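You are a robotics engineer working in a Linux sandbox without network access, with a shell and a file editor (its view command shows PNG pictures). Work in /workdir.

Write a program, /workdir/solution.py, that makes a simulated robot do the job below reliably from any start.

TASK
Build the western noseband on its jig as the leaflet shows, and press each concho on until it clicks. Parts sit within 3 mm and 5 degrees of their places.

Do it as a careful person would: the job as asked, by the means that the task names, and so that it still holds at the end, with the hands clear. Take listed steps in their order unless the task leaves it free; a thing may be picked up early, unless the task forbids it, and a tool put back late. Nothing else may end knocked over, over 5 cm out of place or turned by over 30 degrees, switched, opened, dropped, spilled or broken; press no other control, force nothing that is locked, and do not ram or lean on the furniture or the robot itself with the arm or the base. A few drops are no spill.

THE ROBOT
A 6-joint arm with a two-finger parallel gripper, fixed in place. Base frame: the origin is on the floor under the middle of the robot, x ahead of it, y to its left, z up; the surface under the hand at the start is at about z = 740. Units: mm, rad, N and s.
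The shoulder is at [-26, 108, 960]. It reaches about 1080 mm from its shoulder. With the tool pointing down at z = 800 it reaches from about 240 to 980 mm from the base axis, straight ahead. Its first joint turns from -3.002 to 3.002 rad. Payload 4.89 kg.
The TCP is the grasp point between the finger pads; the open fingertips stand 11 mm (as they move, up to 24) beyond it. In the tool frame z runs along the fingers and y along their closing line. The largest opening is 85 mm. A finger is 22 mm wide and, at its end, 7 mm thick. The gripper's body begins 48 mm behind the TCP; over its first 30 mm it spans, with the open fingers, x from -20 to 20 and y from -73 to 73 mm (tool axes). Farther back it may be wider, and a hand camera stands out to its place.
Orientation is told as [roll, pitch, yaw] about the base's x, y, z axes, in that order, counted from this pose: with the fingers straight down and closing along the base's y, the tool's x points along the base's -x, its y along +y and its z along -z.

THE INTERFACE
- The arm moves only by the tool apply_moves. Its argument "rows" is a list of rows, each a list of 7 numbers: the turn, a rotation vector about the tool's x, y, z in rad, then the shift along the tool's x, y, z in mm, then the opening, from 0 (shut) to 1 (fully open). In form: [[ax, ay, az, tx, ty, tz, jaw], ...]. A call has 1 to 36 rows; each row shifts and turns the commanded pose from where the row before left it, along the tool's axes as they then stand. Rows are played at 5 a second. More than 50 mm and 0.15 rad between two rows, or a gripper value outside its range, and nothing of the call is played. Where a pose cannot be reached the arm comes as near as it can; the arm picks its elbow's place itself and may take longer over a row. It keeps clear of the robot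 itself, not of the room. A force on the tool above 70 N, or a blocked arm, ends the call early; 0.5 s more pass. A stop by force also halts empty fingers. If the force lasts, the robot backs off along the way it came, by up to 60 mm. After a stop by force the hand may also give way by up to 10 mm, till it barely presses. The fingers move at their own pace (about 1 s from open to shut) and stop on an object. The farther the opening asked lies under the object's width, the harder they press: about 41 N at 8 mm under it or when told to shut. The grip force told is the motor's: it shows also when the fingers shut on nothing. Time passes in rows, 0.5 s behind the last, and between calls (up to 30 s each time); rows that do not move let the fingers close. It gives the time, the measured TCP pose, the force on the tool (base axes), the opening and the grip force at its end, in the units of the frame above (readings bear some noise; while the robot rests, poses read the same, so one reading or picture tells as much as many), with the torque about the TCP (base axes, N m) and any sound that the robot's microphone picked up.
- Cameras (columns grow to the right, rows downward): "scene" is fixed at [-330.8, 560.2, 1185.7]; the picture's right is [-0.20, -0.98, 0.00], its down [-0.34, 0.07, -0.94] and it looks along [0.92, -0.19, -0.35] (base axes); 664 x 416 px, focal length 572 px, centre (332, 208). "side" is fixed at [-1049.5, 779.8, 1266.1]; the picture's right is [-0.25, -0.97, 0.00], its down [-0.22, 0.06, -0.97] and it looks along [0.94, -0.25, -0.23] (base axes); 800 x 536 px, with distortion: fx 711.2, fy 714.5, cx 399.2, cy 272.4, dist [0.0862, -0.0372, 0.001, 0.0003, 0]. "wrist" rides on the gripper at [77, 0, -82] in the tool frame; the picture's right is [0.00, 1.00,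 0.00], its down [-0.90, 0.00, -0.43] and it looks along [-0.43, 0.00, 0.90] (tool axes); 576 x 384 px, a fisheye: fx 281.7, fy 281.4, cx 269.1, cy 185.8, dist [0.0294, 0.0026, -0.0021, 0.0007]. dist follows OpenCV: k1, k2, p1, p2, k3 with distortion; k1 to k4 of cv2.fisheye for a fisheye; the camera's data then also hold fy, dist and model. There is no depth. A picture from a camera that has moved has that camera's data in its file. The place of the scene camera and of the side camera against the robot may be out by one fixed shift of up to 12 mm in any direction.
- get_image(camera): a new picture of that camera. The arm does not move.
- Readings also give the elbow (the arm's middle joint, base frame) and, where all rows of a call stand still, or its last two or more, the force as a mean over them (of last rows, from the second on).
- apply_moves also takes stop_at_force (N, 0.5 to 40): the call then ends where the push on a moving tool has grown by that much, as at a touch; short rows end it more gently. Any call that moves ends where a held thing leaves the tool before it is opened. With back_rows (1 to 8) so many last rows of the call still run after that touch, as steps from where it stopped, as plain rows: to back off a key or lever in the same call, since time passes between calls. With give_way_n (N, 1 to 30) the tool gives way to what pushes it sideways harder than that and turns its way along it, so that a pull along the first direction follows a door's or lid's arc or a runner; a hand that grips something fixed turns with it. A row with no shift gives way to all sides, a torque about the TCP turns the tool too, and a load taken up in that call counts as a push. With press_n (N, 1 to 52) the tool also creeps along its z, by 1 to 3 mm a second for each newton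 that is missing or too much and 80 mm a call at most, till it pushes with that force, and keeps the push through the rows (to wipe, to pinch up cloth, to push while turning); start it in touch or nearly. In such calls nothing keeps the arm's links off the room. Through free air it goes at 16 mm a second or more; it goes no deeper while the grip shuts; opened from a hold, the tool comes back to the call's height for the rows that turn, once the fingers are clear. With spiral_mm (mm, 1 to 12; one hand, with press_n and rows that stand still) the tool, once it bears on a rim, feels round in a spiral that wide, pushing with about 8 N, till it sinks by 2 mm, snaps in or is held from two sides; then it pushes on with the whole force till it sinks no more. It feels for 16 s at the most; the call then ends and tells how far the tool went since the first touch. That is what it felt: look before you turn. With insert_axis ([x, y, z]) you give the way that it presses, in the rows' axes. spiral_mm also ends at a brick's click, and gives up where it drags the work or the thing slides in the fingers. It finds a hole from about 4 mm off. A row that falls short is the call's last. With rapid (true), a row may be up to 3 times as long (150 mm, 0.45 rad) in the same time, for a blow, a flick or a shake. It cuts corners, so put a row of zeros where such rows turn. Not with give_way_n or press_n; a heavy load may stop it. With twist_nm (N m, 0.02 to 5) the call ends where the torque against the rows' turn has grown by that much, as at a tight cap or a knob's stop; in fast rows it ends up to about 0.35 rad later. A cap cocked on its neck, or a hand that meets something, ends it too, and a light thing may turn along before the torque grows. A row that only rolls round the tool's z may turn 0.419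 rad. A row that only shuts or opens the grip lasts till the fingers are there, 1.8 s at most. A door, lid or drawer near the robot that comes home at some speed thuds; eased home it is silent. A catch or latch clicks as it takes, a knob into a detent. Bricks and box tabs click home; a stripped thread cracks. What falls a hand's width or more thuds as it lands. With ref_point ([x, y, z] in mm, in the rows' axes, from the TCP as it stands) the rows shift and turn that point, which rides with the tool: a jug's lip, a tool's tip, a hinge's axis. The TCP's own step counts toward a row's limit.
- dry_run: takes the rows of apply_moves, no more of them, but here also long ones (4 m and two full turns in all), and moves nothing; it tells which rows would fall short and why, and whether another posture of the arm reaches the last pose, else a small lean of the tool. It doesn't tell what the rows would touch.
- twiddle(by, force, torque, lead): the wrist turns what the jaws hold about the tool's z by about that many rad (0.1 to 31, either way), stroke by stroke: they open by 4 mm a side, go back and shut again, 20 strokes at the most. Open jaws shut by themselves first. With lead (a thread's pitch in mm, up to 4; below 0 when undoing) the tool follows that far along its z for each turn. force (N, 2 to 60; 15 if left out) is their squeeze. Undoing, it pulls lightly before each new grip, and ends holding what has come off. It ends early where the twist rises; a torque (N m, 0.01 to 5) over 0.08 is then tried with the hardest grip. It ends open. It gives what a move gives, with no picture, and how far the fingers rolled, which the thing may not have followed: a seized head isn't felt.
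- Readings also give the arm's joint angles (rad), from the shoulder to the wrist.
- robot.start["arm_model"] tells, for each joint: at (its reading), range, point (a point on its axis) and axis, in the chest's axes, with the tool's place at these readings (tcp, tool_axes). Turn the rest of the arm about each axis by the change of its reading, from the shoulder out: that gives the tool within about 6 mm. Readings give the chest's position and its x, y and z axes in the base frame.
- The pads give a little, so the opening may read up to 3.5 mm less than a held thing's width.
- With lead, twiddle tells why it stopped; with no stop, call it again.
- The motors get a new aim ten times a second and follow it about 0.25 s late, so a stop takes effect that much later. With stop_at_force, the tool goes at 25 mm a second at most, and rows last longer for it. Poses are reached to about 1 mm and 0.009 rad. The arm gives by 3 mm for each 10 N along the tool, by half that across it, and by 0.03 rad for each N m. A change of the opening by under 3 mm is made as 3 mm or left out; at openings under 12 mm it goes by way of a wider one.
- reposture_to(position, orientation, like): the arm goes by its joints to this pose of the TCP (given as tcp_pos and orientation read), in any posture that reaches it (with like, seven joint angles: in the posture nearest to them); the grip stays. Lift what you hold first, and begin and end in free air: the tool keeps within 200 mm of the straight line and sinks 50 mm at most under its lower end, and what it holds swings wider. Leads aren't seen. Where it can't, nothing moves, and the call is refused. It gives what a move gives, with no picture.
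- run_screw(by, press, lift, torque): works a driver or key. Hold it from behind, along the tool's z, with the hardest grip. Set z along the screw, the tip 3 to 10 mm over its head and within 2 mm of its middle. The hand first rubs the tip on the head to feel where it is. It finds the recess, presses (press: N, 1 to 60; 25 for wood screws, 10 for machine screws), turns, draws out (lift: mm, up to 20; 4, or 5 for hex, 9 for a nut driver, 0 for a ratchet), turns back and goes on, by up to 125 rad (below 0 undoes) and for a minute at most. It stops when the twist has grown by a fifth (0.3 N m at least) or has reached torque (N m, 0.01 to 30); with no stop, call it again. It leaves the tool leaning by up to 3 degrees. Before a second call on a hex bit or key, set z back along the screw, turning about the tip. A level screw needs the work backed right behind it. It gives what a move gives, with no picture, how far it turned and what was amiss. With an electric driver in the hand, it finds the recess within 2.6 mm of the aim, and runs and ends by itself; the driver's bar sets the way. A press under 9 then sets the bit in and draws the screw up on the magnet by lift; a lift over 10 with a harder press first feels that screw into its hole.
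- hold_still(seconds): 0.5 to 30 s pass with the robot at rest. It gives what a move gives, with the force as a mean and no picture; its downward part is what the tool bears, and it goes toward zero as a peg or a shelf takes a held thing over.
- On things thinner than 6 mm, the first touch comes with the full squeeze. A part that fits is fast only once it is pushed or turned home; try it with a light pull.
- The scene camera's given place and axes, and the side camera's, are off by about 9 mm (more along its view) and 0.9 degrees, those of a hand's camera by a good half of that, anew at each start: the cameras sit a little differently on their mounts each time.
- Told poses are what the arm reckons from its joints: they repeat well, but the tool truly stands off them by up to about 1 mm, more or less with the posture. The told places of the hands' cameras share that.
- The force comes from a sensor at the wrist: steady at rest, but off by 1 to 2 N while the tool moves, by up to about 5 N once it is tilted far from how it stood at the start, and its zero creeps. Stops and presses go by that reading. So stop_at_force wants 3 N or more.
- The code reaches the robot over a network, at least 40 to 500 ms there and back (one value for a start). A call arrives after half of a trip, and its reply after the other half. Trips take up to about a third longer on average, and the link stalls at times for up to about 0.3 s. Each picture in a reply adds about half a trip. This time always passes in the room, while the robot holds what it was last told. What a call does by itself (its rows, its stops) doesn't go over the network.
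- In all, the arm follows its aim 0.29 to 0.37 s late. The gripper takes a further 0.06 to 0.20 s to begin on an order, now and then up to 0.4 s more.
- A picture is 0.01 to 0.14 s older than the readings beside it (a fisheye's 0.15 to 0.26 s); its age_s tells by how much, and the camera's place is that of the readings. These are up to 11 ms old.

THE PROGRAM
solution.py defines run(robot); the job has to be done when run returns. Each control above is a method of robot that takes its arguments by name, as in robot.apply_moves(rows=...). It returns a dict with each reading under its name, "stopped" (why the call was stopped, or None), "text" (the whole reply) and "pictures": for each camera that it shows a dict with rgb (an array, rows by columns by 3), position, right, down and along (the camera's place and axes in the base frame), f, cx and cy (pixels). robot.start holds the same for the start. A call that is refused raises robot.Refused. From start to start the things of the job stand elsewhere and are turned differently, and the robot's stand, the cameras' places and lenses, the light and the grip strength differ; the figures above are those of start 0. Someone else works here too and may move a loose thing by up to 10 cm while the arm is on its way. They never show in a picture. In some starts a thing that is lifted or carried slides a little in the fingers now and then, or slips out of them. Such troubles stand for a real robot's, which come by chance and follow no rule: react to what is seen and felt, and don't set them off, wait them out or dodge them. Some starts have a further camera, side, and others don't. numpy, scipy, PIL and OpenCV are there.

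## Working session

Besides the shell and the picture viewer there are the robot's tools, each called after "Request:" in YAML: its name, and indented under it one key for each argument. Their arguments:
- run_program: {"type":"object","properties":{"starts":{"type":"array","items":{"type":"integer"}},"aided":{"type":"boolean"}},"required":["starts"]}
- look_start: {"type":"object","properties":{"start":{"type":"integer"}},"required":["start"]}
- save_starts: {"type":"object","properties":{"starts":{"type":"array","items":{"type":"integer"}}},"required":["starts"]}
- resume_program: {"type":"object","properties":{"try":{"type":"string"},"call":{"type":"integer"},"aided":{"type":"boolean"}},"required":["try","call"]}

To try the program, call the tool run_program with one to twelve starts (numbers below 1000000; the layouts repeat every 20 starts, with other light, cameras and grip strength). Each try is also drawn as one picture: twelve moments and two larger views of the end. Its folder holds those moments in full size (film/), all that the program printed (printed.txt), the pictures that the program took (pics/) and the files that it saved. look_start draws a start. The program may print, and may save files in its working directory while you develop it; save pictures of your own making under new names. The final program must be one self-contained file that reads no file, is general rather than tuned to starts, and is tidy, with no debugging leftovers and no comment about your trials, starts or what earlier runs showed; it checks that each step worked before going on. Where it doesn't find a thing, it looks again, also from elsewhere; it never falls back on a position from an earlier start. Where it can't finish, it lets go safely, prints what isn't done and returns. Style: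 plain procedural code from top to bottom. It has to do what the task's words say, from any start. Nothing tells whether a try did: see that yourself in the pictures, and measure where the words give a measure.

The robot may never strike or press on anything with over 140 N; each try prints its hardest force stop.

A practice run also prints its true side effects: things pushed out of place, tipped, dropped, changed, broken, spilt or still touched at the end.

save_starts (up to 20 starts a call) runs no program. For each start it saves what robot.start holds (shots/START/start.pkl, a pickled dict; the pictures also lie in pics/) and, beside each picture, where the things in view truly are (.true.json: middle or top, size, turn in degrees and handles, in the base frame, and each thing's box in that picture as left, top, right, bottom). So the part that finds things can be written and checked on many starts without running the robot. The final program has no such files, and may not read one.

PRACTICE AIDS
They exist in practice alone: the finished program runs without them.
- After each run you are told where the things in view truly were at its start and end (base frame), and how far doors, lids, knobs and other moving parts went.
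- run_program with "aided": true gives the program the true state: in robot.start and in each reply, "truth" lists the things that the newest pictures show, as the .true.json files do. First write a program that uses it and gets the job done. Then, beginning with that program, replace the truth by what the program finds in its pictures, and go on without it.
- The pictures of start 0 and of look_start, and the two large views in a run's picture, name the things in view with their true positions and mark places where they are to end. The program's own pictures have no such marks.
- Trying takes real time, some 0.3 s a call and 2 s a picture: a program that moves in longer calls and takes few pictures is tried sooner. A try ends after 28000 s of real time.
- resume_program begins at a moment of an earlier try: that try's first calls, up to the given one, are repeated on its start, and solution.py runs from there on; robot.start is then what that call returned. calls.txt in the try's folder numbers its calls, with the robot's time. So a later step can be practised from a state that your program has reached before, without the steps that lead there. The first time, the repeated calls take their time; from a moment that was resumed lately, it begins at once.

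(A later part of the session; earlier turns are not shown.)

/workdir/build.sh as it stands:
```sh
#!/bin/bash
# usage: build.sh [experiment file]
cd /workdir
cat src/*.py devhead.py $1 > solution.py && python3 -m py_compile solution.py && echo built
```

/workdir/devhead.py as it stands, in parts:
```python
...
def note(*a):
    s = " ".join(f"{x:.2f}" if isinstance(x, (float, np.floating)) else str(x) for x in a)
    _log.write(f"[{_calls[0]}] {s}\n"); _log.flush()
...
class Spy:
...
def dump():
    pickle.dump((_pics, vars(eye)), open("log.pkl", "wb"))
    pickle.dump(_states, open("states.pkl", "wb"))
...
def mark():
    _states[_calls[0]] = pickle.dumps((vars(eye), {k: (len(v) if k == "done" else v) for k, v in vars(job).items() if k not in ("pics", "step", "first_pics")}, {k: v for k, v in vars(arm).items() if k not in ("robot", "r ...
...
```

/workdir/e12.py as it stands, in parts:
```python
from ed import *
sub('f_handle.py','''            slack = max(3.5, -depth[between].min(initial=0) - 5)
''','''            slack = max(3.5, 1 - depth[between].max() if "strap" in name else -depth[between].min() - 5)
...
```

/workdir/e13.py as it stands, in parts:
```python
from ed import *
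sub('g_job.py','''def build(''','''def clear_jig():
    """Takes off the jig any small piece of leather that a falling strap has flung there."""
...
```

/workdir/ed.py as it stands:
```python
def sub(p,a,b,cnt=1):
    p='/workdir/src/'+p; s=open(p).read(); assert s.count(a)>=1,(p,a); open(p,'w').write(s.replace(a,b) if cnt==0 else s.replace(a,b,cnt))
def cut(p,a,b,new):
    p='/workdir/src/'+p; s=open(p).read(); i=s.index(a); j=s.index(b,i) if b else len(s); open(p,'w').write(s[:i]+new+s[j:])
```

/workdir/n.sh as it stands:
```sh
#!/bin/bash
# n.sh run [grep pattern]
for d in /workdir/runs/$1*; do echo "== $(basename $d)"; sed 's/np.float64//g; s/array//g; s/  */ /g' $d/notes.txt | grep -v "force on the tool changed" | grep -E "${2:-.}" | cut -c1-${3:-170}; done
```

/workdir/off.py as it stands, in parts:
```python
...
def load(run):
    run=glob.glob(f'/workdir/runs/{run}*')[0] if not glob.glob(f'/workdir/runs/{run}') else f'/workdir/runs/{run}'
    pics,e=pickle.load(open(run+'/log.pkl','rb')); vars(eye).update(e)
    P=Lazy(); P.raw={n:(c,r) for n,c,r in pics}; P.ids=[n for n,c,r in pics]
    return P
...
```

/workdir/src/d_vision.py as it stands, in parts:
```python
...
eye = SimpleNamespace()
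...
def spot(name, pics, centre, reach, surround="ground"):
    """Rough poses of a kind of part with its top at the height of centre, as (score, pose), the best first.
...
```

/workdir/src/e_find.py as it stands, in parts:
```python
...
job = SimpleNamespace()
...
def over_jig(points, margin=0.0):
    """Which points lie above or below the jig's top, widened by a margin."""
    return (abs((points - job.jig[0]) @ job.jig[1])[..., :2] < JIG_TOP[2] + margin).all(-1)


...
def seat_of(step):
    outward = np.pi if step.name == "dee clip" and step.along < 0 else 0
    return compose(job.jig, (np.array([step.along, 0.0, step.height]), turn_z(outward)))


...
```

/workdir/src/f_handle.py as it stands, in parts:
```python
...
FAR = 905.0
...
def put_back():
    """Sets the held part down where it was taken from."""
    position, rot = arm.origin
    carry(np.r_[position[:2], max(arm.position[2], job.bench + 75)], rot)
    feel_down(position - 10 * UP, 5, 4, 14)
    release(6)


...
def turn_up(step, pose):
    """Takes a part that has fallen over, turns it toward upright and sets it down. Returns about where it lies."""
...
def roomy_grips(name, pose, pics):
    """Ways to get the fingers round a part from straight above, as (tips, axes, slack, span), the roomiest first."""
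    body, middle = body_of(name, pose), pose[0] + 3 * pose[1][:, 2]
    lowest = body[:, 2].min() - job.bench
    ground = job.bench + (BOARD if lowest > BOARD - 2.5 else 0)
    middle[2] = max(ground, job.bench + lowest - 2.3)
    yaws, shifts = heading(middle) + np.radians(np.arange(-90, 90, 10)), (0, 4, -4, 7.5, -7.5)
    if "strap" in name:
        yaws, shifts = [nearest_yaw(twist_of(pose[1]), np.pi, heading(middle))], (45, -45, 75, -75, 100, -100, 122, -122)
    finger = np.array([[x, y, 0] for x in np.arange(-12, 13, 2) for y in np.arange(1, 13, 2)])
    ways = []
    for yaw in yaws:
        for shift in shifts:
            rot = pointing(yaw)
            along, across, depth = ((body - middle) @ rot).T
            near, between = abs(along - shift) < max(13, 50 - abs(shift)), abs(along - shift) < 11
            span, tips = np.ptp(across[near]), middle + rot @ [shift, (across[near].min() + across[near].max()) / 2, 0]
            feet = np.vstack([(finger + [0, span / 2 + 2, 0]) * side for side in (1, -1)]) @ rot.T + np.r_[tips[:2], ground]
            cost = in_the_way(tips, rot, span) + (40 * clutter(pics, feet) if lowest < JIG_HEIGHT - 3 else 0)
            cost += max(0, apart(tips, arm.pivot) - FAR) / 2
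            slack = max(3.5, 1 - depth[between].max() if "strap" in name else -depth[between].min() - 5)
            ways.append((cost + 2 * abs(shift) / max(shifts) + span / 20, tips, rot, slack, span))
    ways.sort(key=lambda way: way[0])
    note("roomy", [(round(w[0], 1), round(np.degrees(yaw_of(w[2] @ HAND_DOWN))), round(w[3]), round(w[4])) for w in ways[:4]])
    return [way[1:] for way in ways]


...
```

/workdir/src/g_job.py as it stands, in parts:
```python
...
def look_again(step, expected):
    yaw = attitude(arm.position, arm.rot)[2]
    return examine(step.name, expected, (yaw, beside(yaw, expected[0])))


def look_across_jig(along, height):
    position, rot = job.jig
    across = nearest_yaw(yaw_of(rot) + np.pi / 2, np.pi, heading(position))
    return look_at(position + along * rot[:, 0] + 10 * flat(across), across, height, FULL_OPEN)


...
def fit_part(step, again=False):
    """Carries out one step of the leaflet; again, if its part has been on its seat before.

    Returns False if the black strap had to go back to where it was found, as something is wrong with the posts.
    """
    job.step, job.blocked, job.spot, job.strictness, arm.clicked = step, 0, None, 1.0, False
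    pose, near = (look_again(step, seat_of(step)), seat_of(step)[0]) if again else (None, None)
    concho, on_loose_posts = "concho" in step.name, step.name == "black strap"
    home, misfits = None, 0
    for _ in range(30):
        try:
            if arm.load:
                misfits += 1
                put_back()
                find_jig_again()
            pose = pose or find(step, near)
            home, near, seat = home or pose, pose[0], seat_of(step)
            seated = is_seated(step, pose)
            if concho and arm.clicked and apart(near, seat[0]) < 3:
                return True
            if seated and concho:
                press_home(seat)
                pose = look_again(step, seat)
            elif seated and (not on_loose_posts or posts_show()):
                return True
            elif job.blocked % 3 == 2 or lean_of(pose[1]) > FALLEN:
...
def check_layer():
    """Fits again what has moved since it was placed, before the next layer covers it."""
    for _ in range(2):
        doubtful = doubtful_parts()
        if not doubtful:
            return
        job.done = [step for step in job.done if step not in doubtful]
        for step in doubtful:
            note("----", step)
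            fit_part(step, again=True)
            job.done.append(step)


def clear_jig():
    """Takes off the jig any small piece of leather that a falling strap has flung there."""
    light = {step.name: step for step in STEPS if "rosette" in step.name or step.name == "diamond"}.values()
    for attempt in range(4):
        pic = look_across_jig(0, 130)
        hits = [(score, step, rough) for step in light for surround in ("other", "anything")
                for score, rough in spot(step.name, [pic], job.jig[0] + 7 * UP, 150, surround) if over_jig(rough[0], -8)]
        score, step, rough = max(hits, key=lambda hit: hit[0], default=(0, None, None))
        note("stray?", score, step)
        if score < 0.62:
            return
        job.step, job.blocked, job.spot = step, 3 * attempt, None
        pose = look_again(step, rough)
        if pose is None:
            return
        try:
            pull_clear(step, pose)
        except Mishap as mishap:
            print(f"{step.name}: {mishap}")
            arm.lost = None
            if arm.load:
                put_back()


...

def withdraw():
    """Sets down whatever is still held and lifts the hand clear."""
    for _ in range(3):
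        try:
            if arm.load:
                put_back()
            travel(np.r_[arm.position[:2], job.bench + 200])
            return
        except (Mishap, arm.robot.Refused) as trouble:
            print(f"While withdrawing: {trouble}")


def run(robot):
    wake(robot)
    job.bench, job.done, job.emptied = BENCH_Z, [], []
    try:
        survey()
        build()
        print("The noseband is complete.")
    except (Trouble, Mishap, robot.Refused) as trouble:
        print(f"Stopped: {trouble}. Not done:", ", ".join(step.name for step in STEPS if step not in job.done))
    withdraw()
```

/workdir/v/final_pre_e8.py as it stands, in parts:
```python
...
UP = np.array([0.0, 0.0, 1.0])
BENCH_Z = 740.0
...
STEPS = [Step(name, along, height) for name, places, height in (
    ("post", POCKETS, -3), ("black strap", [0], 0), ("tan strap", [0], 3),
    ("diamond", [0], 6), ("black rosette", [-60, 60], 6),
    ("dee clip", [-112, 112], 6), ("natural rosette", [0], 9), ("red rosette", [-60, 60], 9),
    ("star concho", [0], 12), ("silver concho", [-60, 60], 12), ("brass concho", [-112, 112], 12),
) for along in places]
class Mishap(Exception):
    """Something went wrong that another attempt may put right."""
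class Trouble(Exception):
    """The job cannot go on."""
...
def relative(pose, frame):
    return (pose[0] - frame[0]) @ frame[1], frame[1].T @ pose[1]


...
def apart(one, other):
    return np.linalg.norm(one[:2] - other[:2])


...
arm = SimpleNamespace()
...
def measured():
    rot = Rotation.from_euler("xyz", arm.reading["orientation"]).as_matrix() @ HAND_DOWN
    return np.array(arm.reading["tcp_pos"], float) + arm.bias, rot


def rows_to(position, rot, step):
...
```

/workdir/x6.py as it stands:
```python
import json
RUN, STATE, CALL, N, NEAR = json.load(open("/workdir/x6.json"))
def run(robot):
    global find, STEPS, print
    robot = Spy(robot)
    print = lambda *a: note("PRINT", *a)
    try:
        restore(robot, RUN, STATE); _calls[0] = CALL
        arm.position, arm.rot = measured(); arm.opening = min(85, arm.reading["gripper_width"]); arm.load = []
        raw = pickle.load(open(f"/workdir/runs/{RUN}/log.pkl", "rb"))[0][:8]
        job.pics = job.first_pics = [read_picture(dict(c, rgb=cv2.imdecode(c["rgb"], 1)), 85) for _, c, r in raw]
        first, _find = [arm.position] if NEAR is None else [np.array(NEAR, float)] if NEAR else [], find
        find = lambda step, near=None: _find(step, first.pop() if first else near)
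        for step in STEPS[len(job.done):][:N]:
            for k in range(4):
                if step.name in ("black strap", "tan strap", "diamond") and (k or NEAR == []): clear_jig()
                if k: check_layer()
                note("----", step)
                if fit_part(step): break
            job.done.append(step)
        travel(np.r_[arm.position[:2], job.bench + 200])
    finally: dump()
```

```bash
cd /workdir && ./n.sh 038 "stray|examine (red|tan)|MISH|roomy|gripped red|!" 150 | head -40
```

```text
== 038_start118
[239] stray? 0.83 Step(name='red rosette', along=60, height=9)
[243] examine red rosette (([533.36, 494.17, 772.59]), (33.6), (30.9)) 0.74 1.00
[251] roomy [((1.6), 16, 17, 31), ((1.6), 6, 17, 32), ((1.6), 66, 17, 32), ((1.6), 76, 17, 32)]
[264] gripped red rosette [532.59 498.41 787.25] o[0.014, 0.009, 0.283] F[-4.0, 10.1, 3.2] w8.0/27.5 [534.1 493.64 784.77] 3.47
[275] stray? 0 None
[279] examine tan strap (([878.21, 264.56, 760.11]), (135.0), (0.0)) 0.67 1.00
[291] MISHAP the jig was moved
[312] examine tan strap (([878.21, 263.4 , 759.92]), (134.9), (0.0)) 0.68 1.00
[335] examine tan strap (([604.16, 418.69, 767.99]), (135.7), (3.8)) 0.67 1.00
[337] stray? 0 None
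[353] ! [605.37 416.84 798.3 ] o[-0.005, 0.021, -1.437] F[0.4, 0.2, 0.4] w27.6/0.7 ['stopped in row 2: the held thing left the tool; the commanded pos
[353] MISHAP the part slipped out of the fingers
[369] MISHAP the fingers missed the part
[908] ! [604.92 421.86 808.51] o[-0.028, 0.058, 1.068] F[0.6, 0.3, 0.4] w0.0/0.9 ['stopped in row 5: the held thing left the tool; the commanded pose 
[908] MISHAP the part slipped out of the fingers
```

```bash
cd /workdir && cat > e14.py <<'EOF'
from ed import *
cut('g_job.py','def clear_jig(','def withdraw','''def stray_on_jig():
    """A small piece of leather that a falling strap has flung onto the jig, as (step, pose), or None."""
    light = {step.name: step for step in STEPS if "rosette" in step.name or step.name == "diamond"}.values()
    pic = look_across_jig(0, 130)
    hits = [(score, step, rough) for step in light for surround in ("other", "anything")
            for score, rough in spot(step.name, [pic], job.jig[0] + 7 * UP, 150, surround) if over_jig(rough[0], -8)]
    score, step, rough = max(hits, key=lambda hit: hit[0], default=(0, None, None))
    note("stray?", score, step)
    pose = score > 0.62 and look_again(step, rough)
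    return (step, pose) if pose else None


def clear_jig():
    """Takes stray parts off the jig. Tells whether there were none."""
    for attempt in range(6):
        stray = stray_on_jig()
        if not stray:
            return attempt == 0
        job.step, job.blocked, job.spot = stray[0], attempt, None
        try:
            turn_up(*stray)
        except Mishap as mishap:
            print(f"{stray[0].name}: {mishap}")
            arm.lost = None
            if arm.load:
                put_back()
    raise Trouble("a stray part stays on the jig")


def fit_strap(step):
    """Fits a strap, with the posts standing and nothing else on the jig."""
    fitted = False
    for _ in range(5):
        if step.name == "black strap" and not fitted:
            clear_jig()
            check_layer()
        fitted = fit_part(step, again=fitted)
        if fitted and clear_jig():
            return
    raise Trouble(f"the {step.name} does not go onto the posts")


def build():
    for step in STEPS:
        if step.name in ("natural rosette", "star concho"):
            check_layer()
        note("----", step); mark()
        if "strap" in step.name:
            fit_strap(step)
        else:
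            fit_part(step)
        job.done.append(step)


''')
sub('g_job.py','''    concho, on_loose_posts = "concho" in step.name, step.name == "black strap"
    home, misfits = None, 0
''','''    concho, on_loose_posts, misfits = "concho" in step.name, step.name == "black strap", 0
''')
sub('g_job.py','''            home, near, seat = home or pose, pose[0], seat_of(step)
''','''            home, near, seat = job.homes.setdefault(step, pose), pose[0], seat_of(step)
''')
sub('g_job.py','job.bench, job.done, job.emptied = BENCH_Z, [], []','job.bench, job.done, job.emptied, job.homes = BENCH_Z, [], [], {}')
sub('f_handle.py','''            cost += max(0, apart(tips, arm.pivot) - FAR) / 2
''','''            cost += max(0, apart(tips, arm.pivot) - FAR) / 2 + 12 * abs(pose[1][:, 2] @ rot[:, 1]) * ("rosette" in name)
''')
s=open('x6.py').read()
a=s.index('            for k in range(4):'); b=s.index('            job.done.append')
s=s[:a]+'''            note("----", step)
            if AGAIN and step == STEPS[len(job.done)] and not job.homes:
                job.step = step; job.homes[step] = seat_of(step)
                while not (fit_part(step, True) and clear_jig()): pass
            elif "strap" in step.name: fit_strap(step)
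            else: fit_part(step)
'''+s[b:]
s=s.replace('RUN, STATE, CALL, N, NEAR = json.load(open("/workdir/x6.json"))','RUN, STATE, CALL, N, NEAR, *AGAIN = json.load(open("/workdir/x6.json"))').replace('_calls[0] = CALL','_calls[0] = CALL; job.homes = {}')
s=s.replace('''    finally: dump()''','''    except Trouble as t: __import__("builtins").print("Trouble", t)
    finally: dump()''')
open('x6.py','w').write(s)
EOF
python3 e14.py;  echo '["037_start118", 193, 237, 9, [], 1]' > x6.json; ./build.sh x6.py
```

```text
built
```

Request:
resume_program:
  try: "037_start118"
  call: 237

```text
start 118: the program ran to its end; ended at 957 s after 249 calls; force stops 0; side effects: none; picture: runs/039_start118/film.png
truly, at the start (base frame, mm): noseband jig middle [605.0, 421.0, 750.0], turned -45.0 degrees; rivet post middle [167.0, 590.0, 750.0], turned 27.0 degrees; rivet post middle [366.0, 439.0, 759.0], turned 159.0 degrees; rivet post middle [326.0, 532.0, 759.0], turned -122.0 degrees; rivet post middle [216.0, 522.0, 745.0], turned 142.0 degrees; rivet post middle [357.0, 477.0, 759.0], turned 118.0 degrees; black backing strap middle [448.0, 695.0, 760.0], turned -45.0 degrees; tan stitched strap middle [879.0, 264.0, 760.0], turned -45.0 degrees; turquoise diamond middle [818.0, 203.0, 759.0], turned -45.0 degrees; black rosette middle [322.0, 699.0, 759.0], turned -45.0 degrees; black rosette middle [749.0, 272.0, 759.0], turned -45.0 degrees; red rosette middle [387.0, 634.0, 759.0], turned -45.0 degrees; red rosette middle [887.0, 134.0, 759.0], turned -45.0 degrees; natural rosette middle [452.0, 569.0, 759.0], turned -45.0 degrees; dee clip middle [295.0, 616.0, 761.0], turned -45.0 degrees; dee clip middle [373.0, 538.0, 761.0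], turned -45.0 degrees
truly, at the end (base frame, mm): noseband jig middle [605.0, 421.0, 750.0], turned -45.0 degrees; rivet post middle [561.0, 463.0, 767.0], turned -4.0 degrees; black backing strap middle [604.0, 421.0, 762.0], turned -45.0 degrees; tan stitched strap middle [604.0, 421.0, 765.0], turned -45.0 degrees; turquoise diamond middle [604.0, 421.0, 768.0], turned 135.0 degrees; black rosette middle [647.0, 379.0, 768.0], turned -144.0 degrees; black rosette middle [561.0, 463.0, 768.0], turned -144.0 degrees; red rosette middle [460.0, 391.0, 742.0], turned -149.0 degrees; red rosette middle [562.0, 464.0, 771.0], turned -83.0 degrees; natural rosette middle [604.0, 422.0, 771.0], turned -164.0 degrees; dee clip middle [514.0, 512.0, 770.0], turned 135.0 degrees; dee clip middle [694.0, 332.0, 770.0], turned -45.0 degrees; brass concho middle [699.0, 211.0, 760.0], turned -45.0 degrees; sun concho middle [827.0, 84.0, 760.0], turned -45.0 degrees; star concho middle [687.0, 136.0, 760.0], turned -45.0 degrees; sun concho middle [763.0, 148.0, 760.0], turned -45.0 degrees
```

```bash
cd /workdir && ./n.sh 039 "stray|examine (red|tan|black s)|MISH|roomy|gripped red|!|PRINT|stand" 150 | head -30
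```

```text
== 039_start118
[241] examine black strap (([603.77, 423.02, 760.92]), (-45.3), (0.0)) 0.77 0.93
[245] stray? 0.84 Step(name='red rosette', along=60, height=9)
[249] examine red rosette (([533.24, 494.39, 772.15]), (13.9), (29.6)) 0.73 1.00
[261] gripped red rosette [539.47 487.85 789.99] o[0.045, -0.433, 2.154] F[0.6, -0.1, 4.3] w33.2/27.8 [538.66 487.79 790.94] None
[266] stand [ 0.4 -0.71 -0.24] [0.6, -0.2, 0.8]
[271] stray? 0.56 Step(name='black rosette', along=60, height=6)
[275] examine black strap (([602.31, 422.16, 761.09]), (135.2), (0.0)) 0.81 0.99
[279] stray? 0.56 Step(name='black rosette', along=60, height=6)
[283] examine tan strap (([877.98, 264.58, 759.96]), (134.9), (0.0)) 0.69 1.00
[302] examine tan strap (([603.48, 421.83, 765.16]), (134.8), (0.0)) 0.62 0.99
[304] stray? 0 None
[461] examine red rosette (([389.7 , 636.23, 759.48]), (7.0), (0.0)) 0.12 0.00
[469] examine red rosette (([887.09, 134.27, 757.57]), (14.7), (0.0)) 0.78 1.00
[473] gripped red rosette [886.97 134.62 778.67] o[-0.002, 0.001, 0.082] F[0.4, 0.2, 0.6] w33.2/27.4 [886.9 134.36 778.7 ] None
[485] examine red rosette (([561.29, 464.69, 770.79]), (-42.6), (0.0)) 0.67 1.00
```

```bash
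cd /workdir && cat > xstrap.py <<'EOF'
# dev: lets each strap go once at a random point of its way to the jig
_rng = np.random.default_rng()
_move, _hover, _plan, _dropped = move, hover_over, [None], set()
def hover_over(step, grip):
    if "strap" in step.name and step not in _dropped:
        _dropped.add(step); _plan[0] = int(_rng.integers(1, 4 + apart(arm.position, job.jig[0]) / 22 + 5))
    try: return _hover(step, grip)
    finally: _plan[0] = None
def move(position=None, rot=None, opening=None, step=40.0, rest=0, touch=None):
    if _plan[0] is None: return _move(position, rot, opening, step, rest, touch)
    rows = rows_to(arm.position if position is None else position, arm.rot if rot is None else rot, step)
    if len(rows) <= _plan[0]:
        _plan[0] -= len(rows); return _move(position, rot, opening, step, rest, touch)
    k, _plan[0] = _plan[0], None
    rows = [list(r) for r in (rows + 4 * [[0.0] * 7])[:k + 3]]
    for r in rows[k:]: r[6] = min(1, (arm.reading["gripper_width"] + 10) / 85)
    for f in range(0, len(rows), 36): arm.reading = arm.robot.apply_moves(rows=rows[f:f + 36])
    arm.position, arm.rot = measured(); arm.opening = min(85, arm.reading["gripper_width"])
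    arm.load, arm.lost = [], arm.position
    note("DROP", job.step.name, arm.position, relative((arm.position, np.eye(3)), job.jig)[0])
    raise Mishap("dropped on purpose")
_run = run
def run(robot):
    global print
    print = lambda *a: (note("PRINT", *a), __import__("builtins").print(*a) if "purpose" not in a[0] and "missed" not in a[0] and "way" not in a[0] else 0)
    try: _run(Spy(robot))
    finally: dump()
EOF
./build.sh xstrap.py
```

```text
built
```

Request:
run_program:
  starts: [140,141,142,143,145,146,150,152]

```text
start 140: the program crashed; ended at 95 s after 53 calls; force stops 0; side effects: none; picture: runs/040_start140/film.png
truly, at the start (base frame, mm): noseband jig middle [621.0, 322.0, 750.0], turned 21.0 degrees; rivet post middle [294.0, 460.0, 750.0], turned -148.0 degrees; rivet post middle [443.0, 462.0, 759.0], turned 118.0 degrees; rivet post middle [284.0, 610.0, 759.0], turned 47.0 degrees; rivet post middle [375.0, 397.0, 759.0], turned 37.0 degrees; rivet post middle [426.0, 426.0, 759.0], turned -33.0 degrees; black backing strap middle [483.0, 660.0, 760.0], turned -45.0 degrees; tan stitched strap middle [908.0, 212.0, 760.0], turned -42.0 degrees; turquoise diamond middle [850.0, 148.0, 759.0], turned -42.0 degrees; black rosette middle [357.0, 664.0, 759.0], turned -45.0 degrees; black rosette middle [778.0, 214.0, 759.0], turned -42.0 degrees; red rosette middle [422.0, 599.0, 759.0], turned -45.0 degrees; red rosette middle [923.0, 83.0, 759.0], turned -42.0 degrees; natural rosette middle [487.0, 534.0, 759.0], turned -45.0 degrees; dee clip middle [330.0, 580.0, 761.0], turned -45.0 degrees; dee clip middle [408.0, 503.0, 761.0], turned -45.0 degrees
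truly, at the end (base frame, mm): noseband jig middle [621.0, 322.0, 750.0], turned 21.0 degrees; rivet post middle [294.0, 460.0, 750.0], turned -148.0 degrees; rivet post middle [443.0, 462.0, 759.0], turned 118.0 degrees; rivet post middle [516.0, 283.0, 767.0], turned 9.0 degrees; rivet post middle [375.0, 397.0, 759.0], turned 37.0 degrees; rivet post middle [426.0, 426.0, 759.0], turned -33.0 degrees; black backing strap middle [483.0, 660.0, 760.0], turned -45.0 degrees; tan stitched strap middle [908.0, 212.0, 760.0], turned -42.0 degrees; turquoise diamond middle [850.0, 148.0, 759.0], turned -42.0 degrees; black rosette middle [357.0, 664.0, 759.0], turned -45.0 degrees; black rosette middle [778.0, 214.0, 759.0], turned -42.0 degrees; red rosette middle [422.0, 599.0, 759.0], turned -45.0 degrees; red rosette middle [923.0, 83.0, 759.0], turned -42.0 degrees; natural rosette middle [487.0, 534.0, 759.0], turned -45.0 degrees; dee clip middle [330.0, 580.0, 761.0], turned -45.0 degrees; dee clip middle [408.0, 503.0, 761.0], turned -45.0 degrees
Traceback (most recent call last):
  File "solution.py", line 1587, in run
    try: _run(Spy(robot))
         ~~~~^^^^^^^^^^^^
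  File "solution.py", line 1521, in run
    build()
    ~~~~~^^
  File "solution.py", line 1496, in build
    note("----", step); mark()
                        ~~~~^^
  File "solution.py", line 1556, in mark
    _states[_calls[0]] = pickle.dumps((vars(eye), {k: (len(v) if k == "done" else v) for k, v in vars(job).items() if k not in ("pics", "step", "first_pics")}, {k: v for k, v in vars(arm).items() if k not in ("robot", "reading")}))
                         ~~~~~~~~~~~~^^^^^^^^^^^^^^^^^^^^^^^^^^^^^^^^^^^^^^^^^^^^^^^^^^^^^^^^^^^^^^^^^^^^^^^^^^^^^^^^^^^^^^^^^^^^^^^^^^^^^^^^^^^^^^^^^^^^^^^^^^^^^^^^^^^^^^^^^^^^^^^^^^^^^^^^^^^^^^^^^^^^^^^^^^^^^^^^^^^^^^^^^^^^^^^^^^
_pickle.PicklingError: Can't pickle <class '<run_path>.Step'>: import of module '<run_path>' failed

start 141: the program crashed; ended at 101 s after 54 calls; force stops 0; side effects: none; picture: runs/040_start141/film.png
truly, at the start (base frame, mm): noseband jig middle [605.0, 562.0, 750.0], turned -45.0 degrees; rivet post middle [201.0, 691.0, 750.0], turned 1.0 degrees; rivet post middle [245.0, 786.0, 759.0], turned -67.0 degrees; rivet post middle [311.0, 693.0, 759.0], turned -60.0 degrees; rivet post middle [332.0, 611.0, 759.0], turned -108.0 degrees; rivet post middle [380.0, 615.0, 759.0], turned -180.0 degrees; black backing strap middle [448.0, 837.0, 760.0], turned -45.0 degrees; tan stitched strap middle [888.0, 367.0, 760.0], turned -48.0 degrees; turquoise diamond middle [824.0, 310.0, 759.0], turned -48.0 degrees; black rosette middle [322.0, 841.0, 759.0], turned -45.0 degrees; black rosette middle [759.0, 383.0, 759.0], turned -48.0 degrees; red rosette middle [387.0, 776.0, 759.0], turned -45.0 degrees; red rosette middle [889.0, 237.0, 759.0], turned -48.0 degrees; natural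 rosette middle [452.0, 711.0, 759.0], turned -45.0 degrees; dee clip middle [295.0, 757.0, 761.0], turned -45.0 degrees; dee clip middle [373.0, 679.0, 761.0], turned -45.0 degrees
truly, at the end (base frame, mm): noseband jig middle [605.0, 562.0, 750.0], turned -45.0 degrees; rivet post middle [525.0, 642.0, 767.0], turned -23.0 degrees; rivet post middle [245.0, 786.0, 759.0], turned -67.0 degrees; rivet post middle [311.0, 693.0, 759.0], turned -60.0 degrees; rivet post middle [332.0, 611.0, 759.0], turned -108.0 degrees; rivet post middle [380.0, 615.0, 759.0], turned -180.0 degrees; black backing strap middle [448.0, 837.0, 760.0], turned -45.0 degrees; tan stitched strap middle [888.0, 367.0, 760.0], turned -48.0 degrees; turquoise diamond middle [824.0, 310.0, 759.0], turned -48.0 degrees; black rosette middle [322.0, 841.0, 759.0], turned -45.0 degrees; black rosette middle [759.0, 383.0, 759.0], turned -48.0 degrees; red rosette middle [387.0, 776.0, 759.0], turned -45.0 degrees; red rosette middle [889.0, 237.0, 759.0], turned -48.0 degrees; natural rosette middle [452.0, 711.0, 759.0], turned -45.0 degrees; dee clip middle [295.0, 757.0, 761.0], turned -45.0 degrees; dee clip middle [373.0, 679.0, 761.0], turned -45.0 degrees
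Traceback (most recent call last):
  File "solution.py", line 1587, in run
    try: _run(Spy(robot))
         ~~~~^^^^^^^^^^^^
  File "solution.py", line 1521, in run
    build()
    ~~~~~^^
  File "solution.py", line 1496, in build
    note("----", step); mark()
                        ~~~~^^
  File "solution.py", line 1556, in mark
    _states[_calls[0]] = pickle.dumps((vars(eye), {k: (len(v) if k == "done" else v) for k, v in vars(job).items() if k not in ("pics", "step", "first_pics")}, {k: v for k, v in vars(arm).items() if k not in ("robot", "reading")}))
                         ~~~~~~~~~~~~^^^^^^^^^^^^^^^^^^^^^^^^^^^^^^^^^^^^^^^^^^^^^^^^^^^^^^^^^^^^^^^^^^^^^^^^^^^^^^^^^^^^^^^^^^^^^^^^^^^^^^^^^^^^^^^^^^^^^^^^^^^^^^^^^^^^^^^^^^^^^^^^^^^^^^^^^^^^^^^^^^^^^^^^^^^^^^^^^^^^^^^^^^^^^^^^^^
_pickle.PicklingError: Can't pickle <class '<run_path>.Step'>: import of module '<run_path>' failed

start 142: the program crashed; ended at 95 s after 53 calls; force stops 0; side effects: none; picture: runs/040_start142/film.png
truly, at the start (base frame, mm): noseband jig middle [593.0, 501.0, 750.0], turned 36.0 degrees; rivet post middle [244.0, 640.0, 745.0], turned 148.0 degrees; rivet post middle [224.0, 726.0, 759.0], turned 28.0 degrees; rivet post middle [331.0, 560.0, 750.0], turned 18.0 degrees; rivet post middle [317.0, 649.0, 759.0], turned -172.0 degrees; rivet post middle [289.0, 701.0, 759.0], turned -147.0 degrees; black backing strap middle [448.0, 837.0, 760.0], turned -45.0 degrees; tan stitched strap middle [854.0, 405.0, 760.0], turned -44.0 degrees; turquoise diamond middle [794.0, 343.0, 759.0], turned -44.0 degrees; black rosette middle [322.0, 841.0, 759.0], turned -45.0 degrees; black rosette middle [724.0, 412.0, 759.0], turned -44.0 degrees; red rosette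 middle [387.0, 776.0, 759.0], turned -45.0 degrees; red rosette middle [865.0, 275.0, 759.0], turned -44.0 degrees; natural rosette middle [452.0, 711.0, 759.0], turned -45.0 degrees; dee clip middle [295.0, 757.0, 761.0], turned -45.0 degrees; dee clip middle [373.0, 679.0, 761.0], turned -45.0 degrees
truly, at the end (base frame, mm): noseband jig middle [593.0, 501.0, 750.0], turned 36.0 degrees; rivet post middle [244.0, 640.0, 745.0], turned 148.0 degrees; rivet post middle [502.0, 435.0, 767.0], turned -5.0 degrees; rivet post middle [331.0, 560.0, 750.0], turned 18.0 degrees; rivet post middle [317.0, 649.0, 759.0], turned -172.0 degrees; rivet post middle [289.0, 701.0, 759.0], turned -147.0 degrees; black backing strap middle [448.0, 837.0, 760.0], turned -45.0 degrees; tan stitched strap middle [854.0, 405.0, 760.0], turned -44.0 degrees; turquoise diamond middle [794.0, 343.0, 759.0], turned -44.0 degrees; black rosette middle [322.0, 841.0, 759.0], turned -45.0 degrees; black rosette middle [724.0, 412.0, 759.0], turned -44.0 degrees; red rosette middle [387.0, 776.0, 759.0], turned -45.0 degrees; red rosette middle [865.0, 275.0, 759.0], turned -44.0 degrees; natural rosette middle [452.0, 711.0, 759.0], turned -45.0 degrees; dee clip middle [295.0, 757.0, 761.0], turned -45.0 degrees; dee clip middle [373.0, 679.0, 761.0], turned -45.0 degrees
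Traceback (most recent call last):
  File "solution.py", line 1587, in run
    try: _run(Spy(robot))
         ~~~~^^^^^^^^^^^^
  File "solution.py", line 1521, in run
    build()
    ~~~~~^^
  File "solution.py", line 1496, in build
    note("----", step); mark()
                        ~~~~^^
  File "solution.py", line 1556, in mark
    _states[_calls[0]] = pickle.dumps((vars(eye), {k: (len(v) if k == "done" else v) for k, v in vars(job).items() if k not in ("pics", "step", "first_pics")}, {k: v for k, v in vars(arm).items() if k not in ("robot", "reading")}))
                         ~~~~~~~~~~~~^^^^^^^^^^^^^^^^^^^^^^^^^^^^^^^^^^^^^^^^^^^^^^^^^^^^^^^^^^^^^^^^^^^^^^^^^^^^^^^^^^^^^^^^^^^^^^^^^^^^^^^^^^^^^^^^^^^^^^^^^^^^^^^^^^^^^^^^^^^^^^^^^^^^^^^^^^^^^^^^^^^^^^^^^^^^^^^^^^^^^^^^^^^^^^^^^^
_pickle.PicklingError: Can't pickle <class '<run_path>.Step'>: import of module '<run_path>' failed

start 143: the program crashed; ended at 101 s after 57 calls; force stops 0; side effects: none; picture: runs/040_start143/film.png
truly, at the start (base frame, mm): noseband jig middle [668.0, 351.0, 750.0], turned -115.0 degrees; rivet post middle [322.0, 500.0, 750.0], turned -70.0 degrees; rivet post middle [367.0, 443.0, 745.0], turned -72.0 degrees; rivet post middle [272.0, 605.0, 759.0], turned -113.0 degrees; rivet post middle [470.0, 468.0, 759.0], turned 143.0 degrees; rivet post middle [412.0, 496.0, 759.0], turned -80.0 degrees; black backing strap middle [518.0, 695.0, 760.0], turned -45.0 degrees; tan stitched strap middle [950.0, 264.0, 760.0], turned -45.0 degrees; turquoise diamond middle [889.0, 203.0, 759.0], turned -45.0 degrees; black rosette middle [392.0, 699.0, 759.0], turned -45.0 degrees; black rosette middle [820.0, 272.0, 759.0], turned -45.0 degrees; red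 rosette middle [458.0, 634.0, 759.0], turned -45.0 degrees; red rosette middle [958.0, 134.0, 759.0], turned -45.0 degrees; natural rosette middle [523.0, 569.0, 759.0], turned -45.0 degrees; dee clip middle [366.0, 616.0, 761.0], turned -45.0 degrees; dee clip middle [443.0, 538.0, 761.0], turned -45.0 degrees
truly, at the end (base frame, mm): noseband jig middle [668.0, 351.0, 750.0], turned -115.0 degrees; rivet post middle [322.0, 500.0, 750.0], turned -70.0 degrees; rivet post middle [367.0, 443.0, 745.0], turned -72.0 degrees; rivet post middle [715.0, 452.0, 767.0], turned -149.0 degrees; rivet post middle [470.0, 468.0, 759.0], turned 143.0 degrees; rivet post middle [412.0, 496.0, 759.0], turned -80.0 degrees; black backing strap middle [518.0, 695.0, 760.0], turned -45.0 degrees; tan stitched strap middle [950.0, 264.0, 760.0], turned -45.0 degrees; turquoise diamond middle [889.0, 203.0, 759.0], turned -45.0 degrees; black rosette middle [392.0, 699.0, 759.0], turned -45.0 degrees; black rosette middle [820.0, 272.0, 759.0], turned -45.0 degrees; red rosette middle [458.0, 634.0, 759.0], turned -45.0 degrees; red rosette middle [958.0, 134.0, 759.0], turned -45.0 degrees; natural rosette middle [523.0, 569.0, 759.0], turned -45.0 degrees; dee clip middle [366.0, 616.0, 761.0], turned -45.0 degrees; dee clip middle [443.0, 538.0, 761.0], turned -45.0 degrees
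Traceback (most recent call last):
  File "solution.py", line 1587, in run
    try: _run(Spy(robot))
         ~~~~^^^^^^^^^^^^
  File "solution.py", line 1521, in run
    build()
    ~~~~~^^
  File "solution.py", line 1496, in build
    note("----", step); mark()
                        ~~~~^^
  File "solution.py", line 1556, in mark
    _states[_calls[0]] = pickle.dumps((vars(eye), {k: (len(v) if k == "done" else v) for k, v in vars(job).items() if k not in ("pics", "step", "first_pics")}, {k: v for k, v in vars(arm).items() if k not in ("robot", "reading")}))
                         ~~~~~~~~~~~~^^^^^^^^^^^^^^^^^^^^^^^^^^^^^^^^^^^^^^^^^^^^^^^^^^^^^^^^^^^^^^^^^^^^^^^^^^^^^^^^^^^^^^^^^^^^^^^^^^^^^^^^^^^^^^^^^^^^^^^^^^^^^^^^^^^^^^^^^^^^^^^^^^^^^^^^^^^^^^^^^^^^^^^^^^^^^^^^^^^^^^^^^^^^^^^^^^
_pickle.PicklingError: Can't pickle <class '<run_path>.Step'>: import of module '<run_path>' failed

start 145: the program crashed; ended at 156 s after 78 calls; force stops 0; side effects: none; picture: runs/040_start145/film.png
truly, at the start (base frame, mm): noseband jig middle [640.0, 456.0, 750.0], turned -45.0 degrees; rivet post middle [227.0, 598.0, 752.0], turned 176.0 degrees; rivet post middle [327.0, 497.0, 750.0], turned -166.0 degrees; rivet post middle [304.0, 542.0, 759.0], turned 74.0 degrees; rivet post middle [441.0, 512.0, 759.0], turned -86.0 degrees; rivet post middle [266.0, 669.0, 759.0], turned -100.0 degrees; black backing strap middle [483.0, 730.0, 760.0], turned -45.0 degrees; tan stitched strap middle [917.0, 276.0, 760.0], turned -46.0 degrees; turquoise diamond middle [855.0, 217.0, 759.0], turned -46.0 degrees; black rosette middle [357.0, 735.0, 759.0], turned -45.0 degrees; black rosette middle [787.0, 288.0, 759.0], turned -46.0 degrees; red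 rosette middle [422.0, 670.0, 759.0], turned -45.0 degrees; red rosette middle [923.0, 146.0, 759.0], turned -46.0 degrees; natural rosette middle [487.0, 605.0, 759.0], turned -45.0 degrees; dee clip middle [330.0, 651.0, 761.0], turned -45.0 degrees; dee clip middle [408.0, 573.0, 761.0], turned -45.0 degrees
truly, at the end (base frame, mm): noseband jig middle [640.0, 456.0, 750.0], turned -45.0 degrees; rivet post middle [561.0, 536.0, 767.0], turned 88.0 degrees; rivet post middle [327.0, 497.0, 750.0], turned -166.0 degrees; rivet post middle [304.0, 542.0, 759.0], turned 74.0 degrees; rivet post middle [441.0, 512.0, 759.0], turned -86.0 degrees; rivet post middle [266.0, 669.0, 759.0], turned -100.0 degrees; black backing strap middle [483.0, 730.0, 760.0], turned -45.0 degrees; tan stitched strap middle [917.0, 276.0, 760.0], turned -46.0 degrees; turquoise diamond middle [855.0, 217.0, 759.0], turned -46.0 degrees; black rosette middle [357.0, 735.0, 759.0], turned -45.0 degrees; black rosette middle [787.0, 288.0, 759.0], turned -46.0 degrees; red rosette middle [422.0, 670.0, 759.0], turned -45.0 degrees; red rosette middle [923.0, 146.0, 759.0], turned -46.0 degrees; natural rosette middle [487.0, 605.0, 759.0], turned -45.0 degrees; dee clip middle [330.0, 651.0, 761.0], turned -45.0 degrees; dee clip middle [408.0, 573.0, 761.0], turned -45.0 degrees
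Traceback (most recent call last):
  File "solution.py", line 1587, in run
    try: _run(Spy(robot))
         ~~~~^^^^^^^^^^^^
  File "solution.py", line 1521, in run
    build()
    ~~~~~^^
  File "solution.py", line 1496, in build
    note("----", step); mark()
                        ~~~~^^
  File "solution.py", line 1556, in mark
    _states[_calls[0]] = pickle.dumps((vars(eye), {k: (len(v) if k == "done" else v) for k, v in vars(job).items() if k not in ("pics", "step", "first_pics")}, {k: v for k, v in vars(arm).items() if k not in ("robot", "reading")}))
                         ~~~~~~~~~~~~^^^^^^^^^^^^^^^^^^^^^^^^^^^^^^^^^^^^^^^^^^^^^^^^^^^^^^^^^^^^^^^^^^^^^^^^^^^^^^^^^^^^^^^^^^^^^^^^^^^^^^^^^^^^^^^^^^^^^^^^^^^^^^^^^^^^^^^^^^^^^^^^^^^^^^^^^^^^^^^^^^^^^^^^^^^^^^^^^^^^^^^^^^^^^^^^^^
_pickle.PicklingError: Can't pickle <class '<run_path>.Step'>: import of module '<run_path>' failed

start 146: the program crashed; ended at 92 s after 53 calls; force stops 0; side effects: none; picture: runs/040_start146/film.png
truly, at the start (base frame, mm): noseband jig middle [605.0, 491.0, 750.0], turned -45.0 degrees; rivet post middle [210.0, 675.0, 759.0], turned -45.0 degrees; rivet post middle [355.0, 511.0, 759.0], turned -8.0 degrees; rivet post middle [202.0, 611.0, 745.0], turned 76.0 degrees; rivet post middle [267.0, 606.0, 759.0], turned 133.0 degrees; rivet post middle [231.0, 708.0, 759.0], turned 32.0 degrees; black backing strap middle [448.0, 766.0, 760.0], turned -45.0 degrees; tan stitched strap middle [870.0, 304.0, 760.0], turned -44.0 degrees; turquoise diamond middle [810.0, 243.0, 759.0], turned -44.0 degrees; black rosette middle [322.0, 770.0, 759.0], turned -45.0 degrees; black rosette middle [740.0, 312.0, 759.0], turned -44.0 degrees; red rosette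 middle [387.0, 705.0, 759.0], turned -45.0 degrees; red rosette middle [880.0, 174.0, 759.0], turned -44.0 degrees; natural rosette middle [452.0, 640.0, 759.0], turned -45.0 degrees; dee clip middle [295.0, 686.0, 761.0], turned -45.0 degrees; dee clip middle [373.0, 609.0, 761.0], turned -45.0 degrees
truly, at the end (base frame, mm): noseband jig middle [605.0, 491.0, 750.0], turned -45.0 degrees; rivet post middle [525.0, 571.0, 767.0], turned -71.0 degrees; rivet post middle [355.0, 511.0, 759.0], turned -8.0 degrees; rivet post middle [202.0, 611.0, 745.0], turned 76.0 degrees; rivet post middle [267.0, 606.0, 759.0], turned 133.0 degrees; rivet post middle [231.0, 708.0, 759.0], turned 32.0 degrees; black backing strap middle [448.0, 766.0, 760.0], turned -45.0 degrees; tan stitched strap middle [870.0, 304.0, 760.0], turned -44.0 degrees; turquoise diamond middle [810.0, 243.0, 759.0], turned -44.0 degrees; black rosette middle [322.0, 770.0, 759.0], turned -45.0 degrees; black rosette middle [740.0, 312.0, 759.0], turned -44.0 degrees; red rosette middle [387.0, 705.0, 759.0], turned -45.0 degrees; red rosette middle [880.0, 174.0, 759.0], turned -44.0 degrees; natural rosette middle [452.0, 640.0, 759.0], turned -45.0 degrees; dee clip middle [295.0, 686.0, 761.0], turned -45.0 degrees; dee clip middle [373.0, 609.0, 761.0], turned -45.0 degrees
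Traceback (most recent call last):
  File "solution.py", line 1587, in run
    try: _run(Spy(robot))
         ~~~~^^^^^^^^^^^^
  File "solution.py", line 1521, in run
    build()
    ~~~~~^^
  File "solution.py", line 1496, in build
    note("----", step); mark()
                        ~~~~^^
  File "solution.py", line 1556, in mark
    _states[_calls[0]] = pickle.dumps((vars(eye), {k: (len(v) if k == "done" else v) for k, v in vars(job).items() if k not in ("pics", "step", "first_pics")}, {k: v for k, v in vars(arm).items() if k not in ("robot", "reading")}))
                         ~~~~~~~~~~~~^^^^^^^^^^^^^^^^^^^^^^^^^^^^^^^^^^^^^^^^^^^^^^^^^^^^^^^^^^^^^^^^^^^^^^^^^^^^^^^^^^^^^^^^^^^^^^^^^^^^^^^^^^^^^^^^^^^^^^^^^^^^^^^^^^^^^^^^^^^^^^^^^^^^^^^^^^^^^^^^^^^^^^^^^^^^^^^^^^^^^^^^^^^^^^^^^^
_pickle.PicklingError: Can't pickle <class '<run_path>.Step'>: import of module '<run_path>' failed

start 150: the program crashed; ended at 112 s after 66 calls; force stops 0; side effects: none; picture: runs/040_start150/film.png
truly, at the start (base frame, mm): noseband jig middle [607.0, 366.0, 750.0], turned -132.0 degrees; rivet post middle [270.0, 569.0, 759.0], turned -167.0 degrees; rivet post middle [348.0, 406.0, 752.0], turned 164.0 degrees; rivet post middle [361.0, 530.0, 759.0], turned 13.0 degrees; rivet post middle [411.0, 446.0, 759.0], turned 61.0 degrees; rivet post middle [316.0, 438.0, 750.0], turned 85.0 degrees; black backing strap middle [483.0, 660.0, 760.0], turned -45.0 degrees; tan stitched strap middle [883.0, 239.0, 760.0], turned -43.0 degrees; turquoise diamond middle [824.0, 176.0, 759.0], turned -43.0 degrees; black rosette middle [357.0, 664.0, 759.0], turned -45.0 degrees; black rosette middle [753.0, 243.0, 759.0], turned -43.0 degrees; red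 rosette middle [422.0, 599.0, 759.0], turned -45.0 degrees; red rosette middle [896.0, 109.0, 759.0], turned -43.0 degrees; natural rosette middle [487.0, 534.0, 759.0], turned -45.0 degrees; dee clip middle [330.0, 580.0, 761.0], turned -45.0 degrees; dee clip middle [408.0, 503.0, 761.0], turned -45.0 degrees
truly, at the end (base frame, mm): noseband jig middle [607.0, 366.0, 750.0], turned -132.0 degrees; rivet post middle [683.0, 448.0, 767.0], turned 159.0 degrees; rivet post middle [348.0, 406.0, 752.0], turned 164.0 degrees; rivet post middle [361.0, 530.0, 759.0], turned 13.0 degrees; rivet post middle [411.0, 446.0, 759.0], turned 61.0 degrees; rivet post middle [316.0, 438.0, 750.0], turned 85.0 degrees; black backing strap middle [483.0, 660.0, 760.0], turned -45.0 degrees; tan stitched strap middle [883.0, 239.0, 760.0], turned -43.0 degrees; turquoise diamond middle [824.0, 176.0, 759.0], turned -43.0 degrees; black rosette middle [357.0, 664.0, 759.0], turned -45.0 degrees; black rosette middle [753.0, 243.0, 759.0], turned -43.0 degrees; red rosette middle [422.0, 599.0, 759.0], turned -45.0 degrees; red rosette middle [896.0, 109.0, 759.0], turned -43.0 degrees; natural rosette middle [487.0, 534.0, 759.0], turned -45.0 degrees; dee clip middle [330.0, 580.0, 761.0], turned -45.0 degrees; dee clip middle [408.0, 503.0, 761.0], turned -45.0 degrees
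Traceback (most recent call last):
  File "solution.py", line 1587, in run
    try: _run(Spy(robot))
         ~~~~^^^^^^^^^^^^
  File "solution.py", line 1521, in run
    build()
    ~~~~~^^
  File "solution.py", line 1496, in build
    note("----", step); mark()
                        ~~~~^^
  File "solution.py", line 1556, in mark
    _states[_calls[0]] = pickle.dumps((vars(eye), {k: (len(v) if k == "done" else v) for k, v in vars(job).items() if k not in ("pics", "step", "first_pics")}, {k: v for k, v in vars(arm).items() if k not in ("robot", "reading")}))
                         ~~~~~~~~~~~~^^^^^^^^^^^^^^^^^^^^^^^^^^^^^^^^^^^^^^^^^^^^^^^^^^^^^^^^^^^^^^^^^^^^^^^^^^^^^^^^^^^^^^^^^^^^^^^^^^^^^^^^^^^^^^^^^^^^^^^^^^^^^^^^^^^^^^^^^^^^^^^^^^^^^^^^^^^^^^^^^^^^^^^^^^^^^^^^^^^^^^^^^^^^^^^^^^
_pickle.PicklingError: Can't pickle <class '<run_path>.Step'>: import of module '<run_path>' failed

start 152: the program crashed; ended at 150 s after 80 calls; force stops 0; side effects: none; picture: runs/040_start152/film.png
truly, at the start (base frame, mm): noseband jig middle [553.0, 499.0, 750.0], turned -125.0 degrees; rivet post middle [139.0, 673.0, 745.0], turned -49.0 degrees; rivet post middle [219.0, 638.0, 759.0], turned 51.0 degrees; rivet post middle [373.0, 588.0, 759.0], turned -161.0 degrees; rivet post middle [218.0, 709.0, 759.0], turned -53.0 degrees; rivet post middle [234.0, 580.0, 745.0], turned -165.0 degrees; black backing strap middle [412.0, 801.0, 760.0], turned -45.0 degrees; tan stitched strap middle [841.0, 337.0, 760.0], turned -47.0 degrees; turquoise diamond middle [777.0, 279.0, 759.0], turned -47.0 degrees; black rosette middle [286.0, 805.0, 759.0], turned -45.0 degrees; black rosette middle [711.0, 351.0, 759.0], turned -47.0 degrees; red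 rosette middle [351.0, 740.0, 759.0], turned -45.0 degrees; red rosette middle [844.0, 207.0, 759.0], turned -47.0 degrees; natural rosette middle [416.0, 675.0, 759.0], turned -45.0 degrees; dee clip middle [260.0, 722.0, 761.0], turned -45.0 degrees; dee clip middle [337.0, 644.0, 761.0], turned -45.0 degrees
truly, at the end (base frame, mm): noseband jig middle [553.0, 499.0, 750.0], turned -125.0 degrees; rivet post middle [618.0, 591.0, 767.0], turned -135.0 degrees; rivet post middle [219.0, 638.0, 759.0], turned 51.0 degrees; rivet post middle [373.0, 588.0, 759.0], turned -161.0 degrees; rivet post middle [218.0, 709.0, 759.0], turned -53.0 degrees; rivet post middle [234.0, 580.0, 745.0], turned -165.0 degrees; black backing strap middle [412.0, 801.0, 760.0], turned -45.0 degrees; tan stitched strap middle [841.0, 337.0, 760.0], turned -47.0 degrees; turquoise diamond middle [777.0, 279.0, 759.0], turned -47.0 degrees; black rosette middle [286.0, 805.0, 759.0], turned -45.0 degrees; black rosette middle [711.0, 351.0, 759.0], turned -47.0 degrees; red rosette middle [351.0, 740.0, 759.0], turned -45.0 degrees; red rosette middle [844.0, 207.0, 759.0], turned -47.0 degrees; natural rosette middle [416.0, 675.0, 759.0], turned -45.0 degrees; dee clip middle [260.0, 722.0, 761.0], turned -45.0 degrees; dee clip middle [337.0, 644.0, 761.0], turned -45.0 degrees
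Traceback (most recent call last):
  File "solution.py", line 1587, in run
    try: _run(Spy(robot))
         ~~~~^^^^^^^^^^^^
  File "solution.py", line 1521, in run
    build()
    ~~~~~^^
  File "solution.py", line 1496, in build
    note("----", step); mark()
                        ~~~~^^
  File "solution.py", line 1556, in mark
    _states[_calls[0]] = pickle.dumps((vars(eye), {k: (len(v) if k == "done" else v) for k, v in vars(job).items() if k not in ("pics", "step", "first_pics")}, {k: v for k, v in vars(arm).items() if k not in ("robot", "reading")}))
                         ~~~~~~~~~~~~^^^^^^^^^^^^^^^^^^^^^^^^^^^^^^^^^^^^^^^^^^^^^^^^^^^^^^^^^^^^^^^^^^^^^^^^^^^^^^^^^^^^^^^^^^^^^^^^^^^^^^^^^^^^^^^^^^^^^^^^^^^^^^^^^^^^^^^^^^^^^^^^^^^^^^^^^^^^^^^^^^^^^^^^^^^^^^^^^^^^^^^^^^^^^^^^^^
_pickle.PicklingError: Can't pickle <class '<run_path>.Step'>: import of module '<run_path>' failed
```

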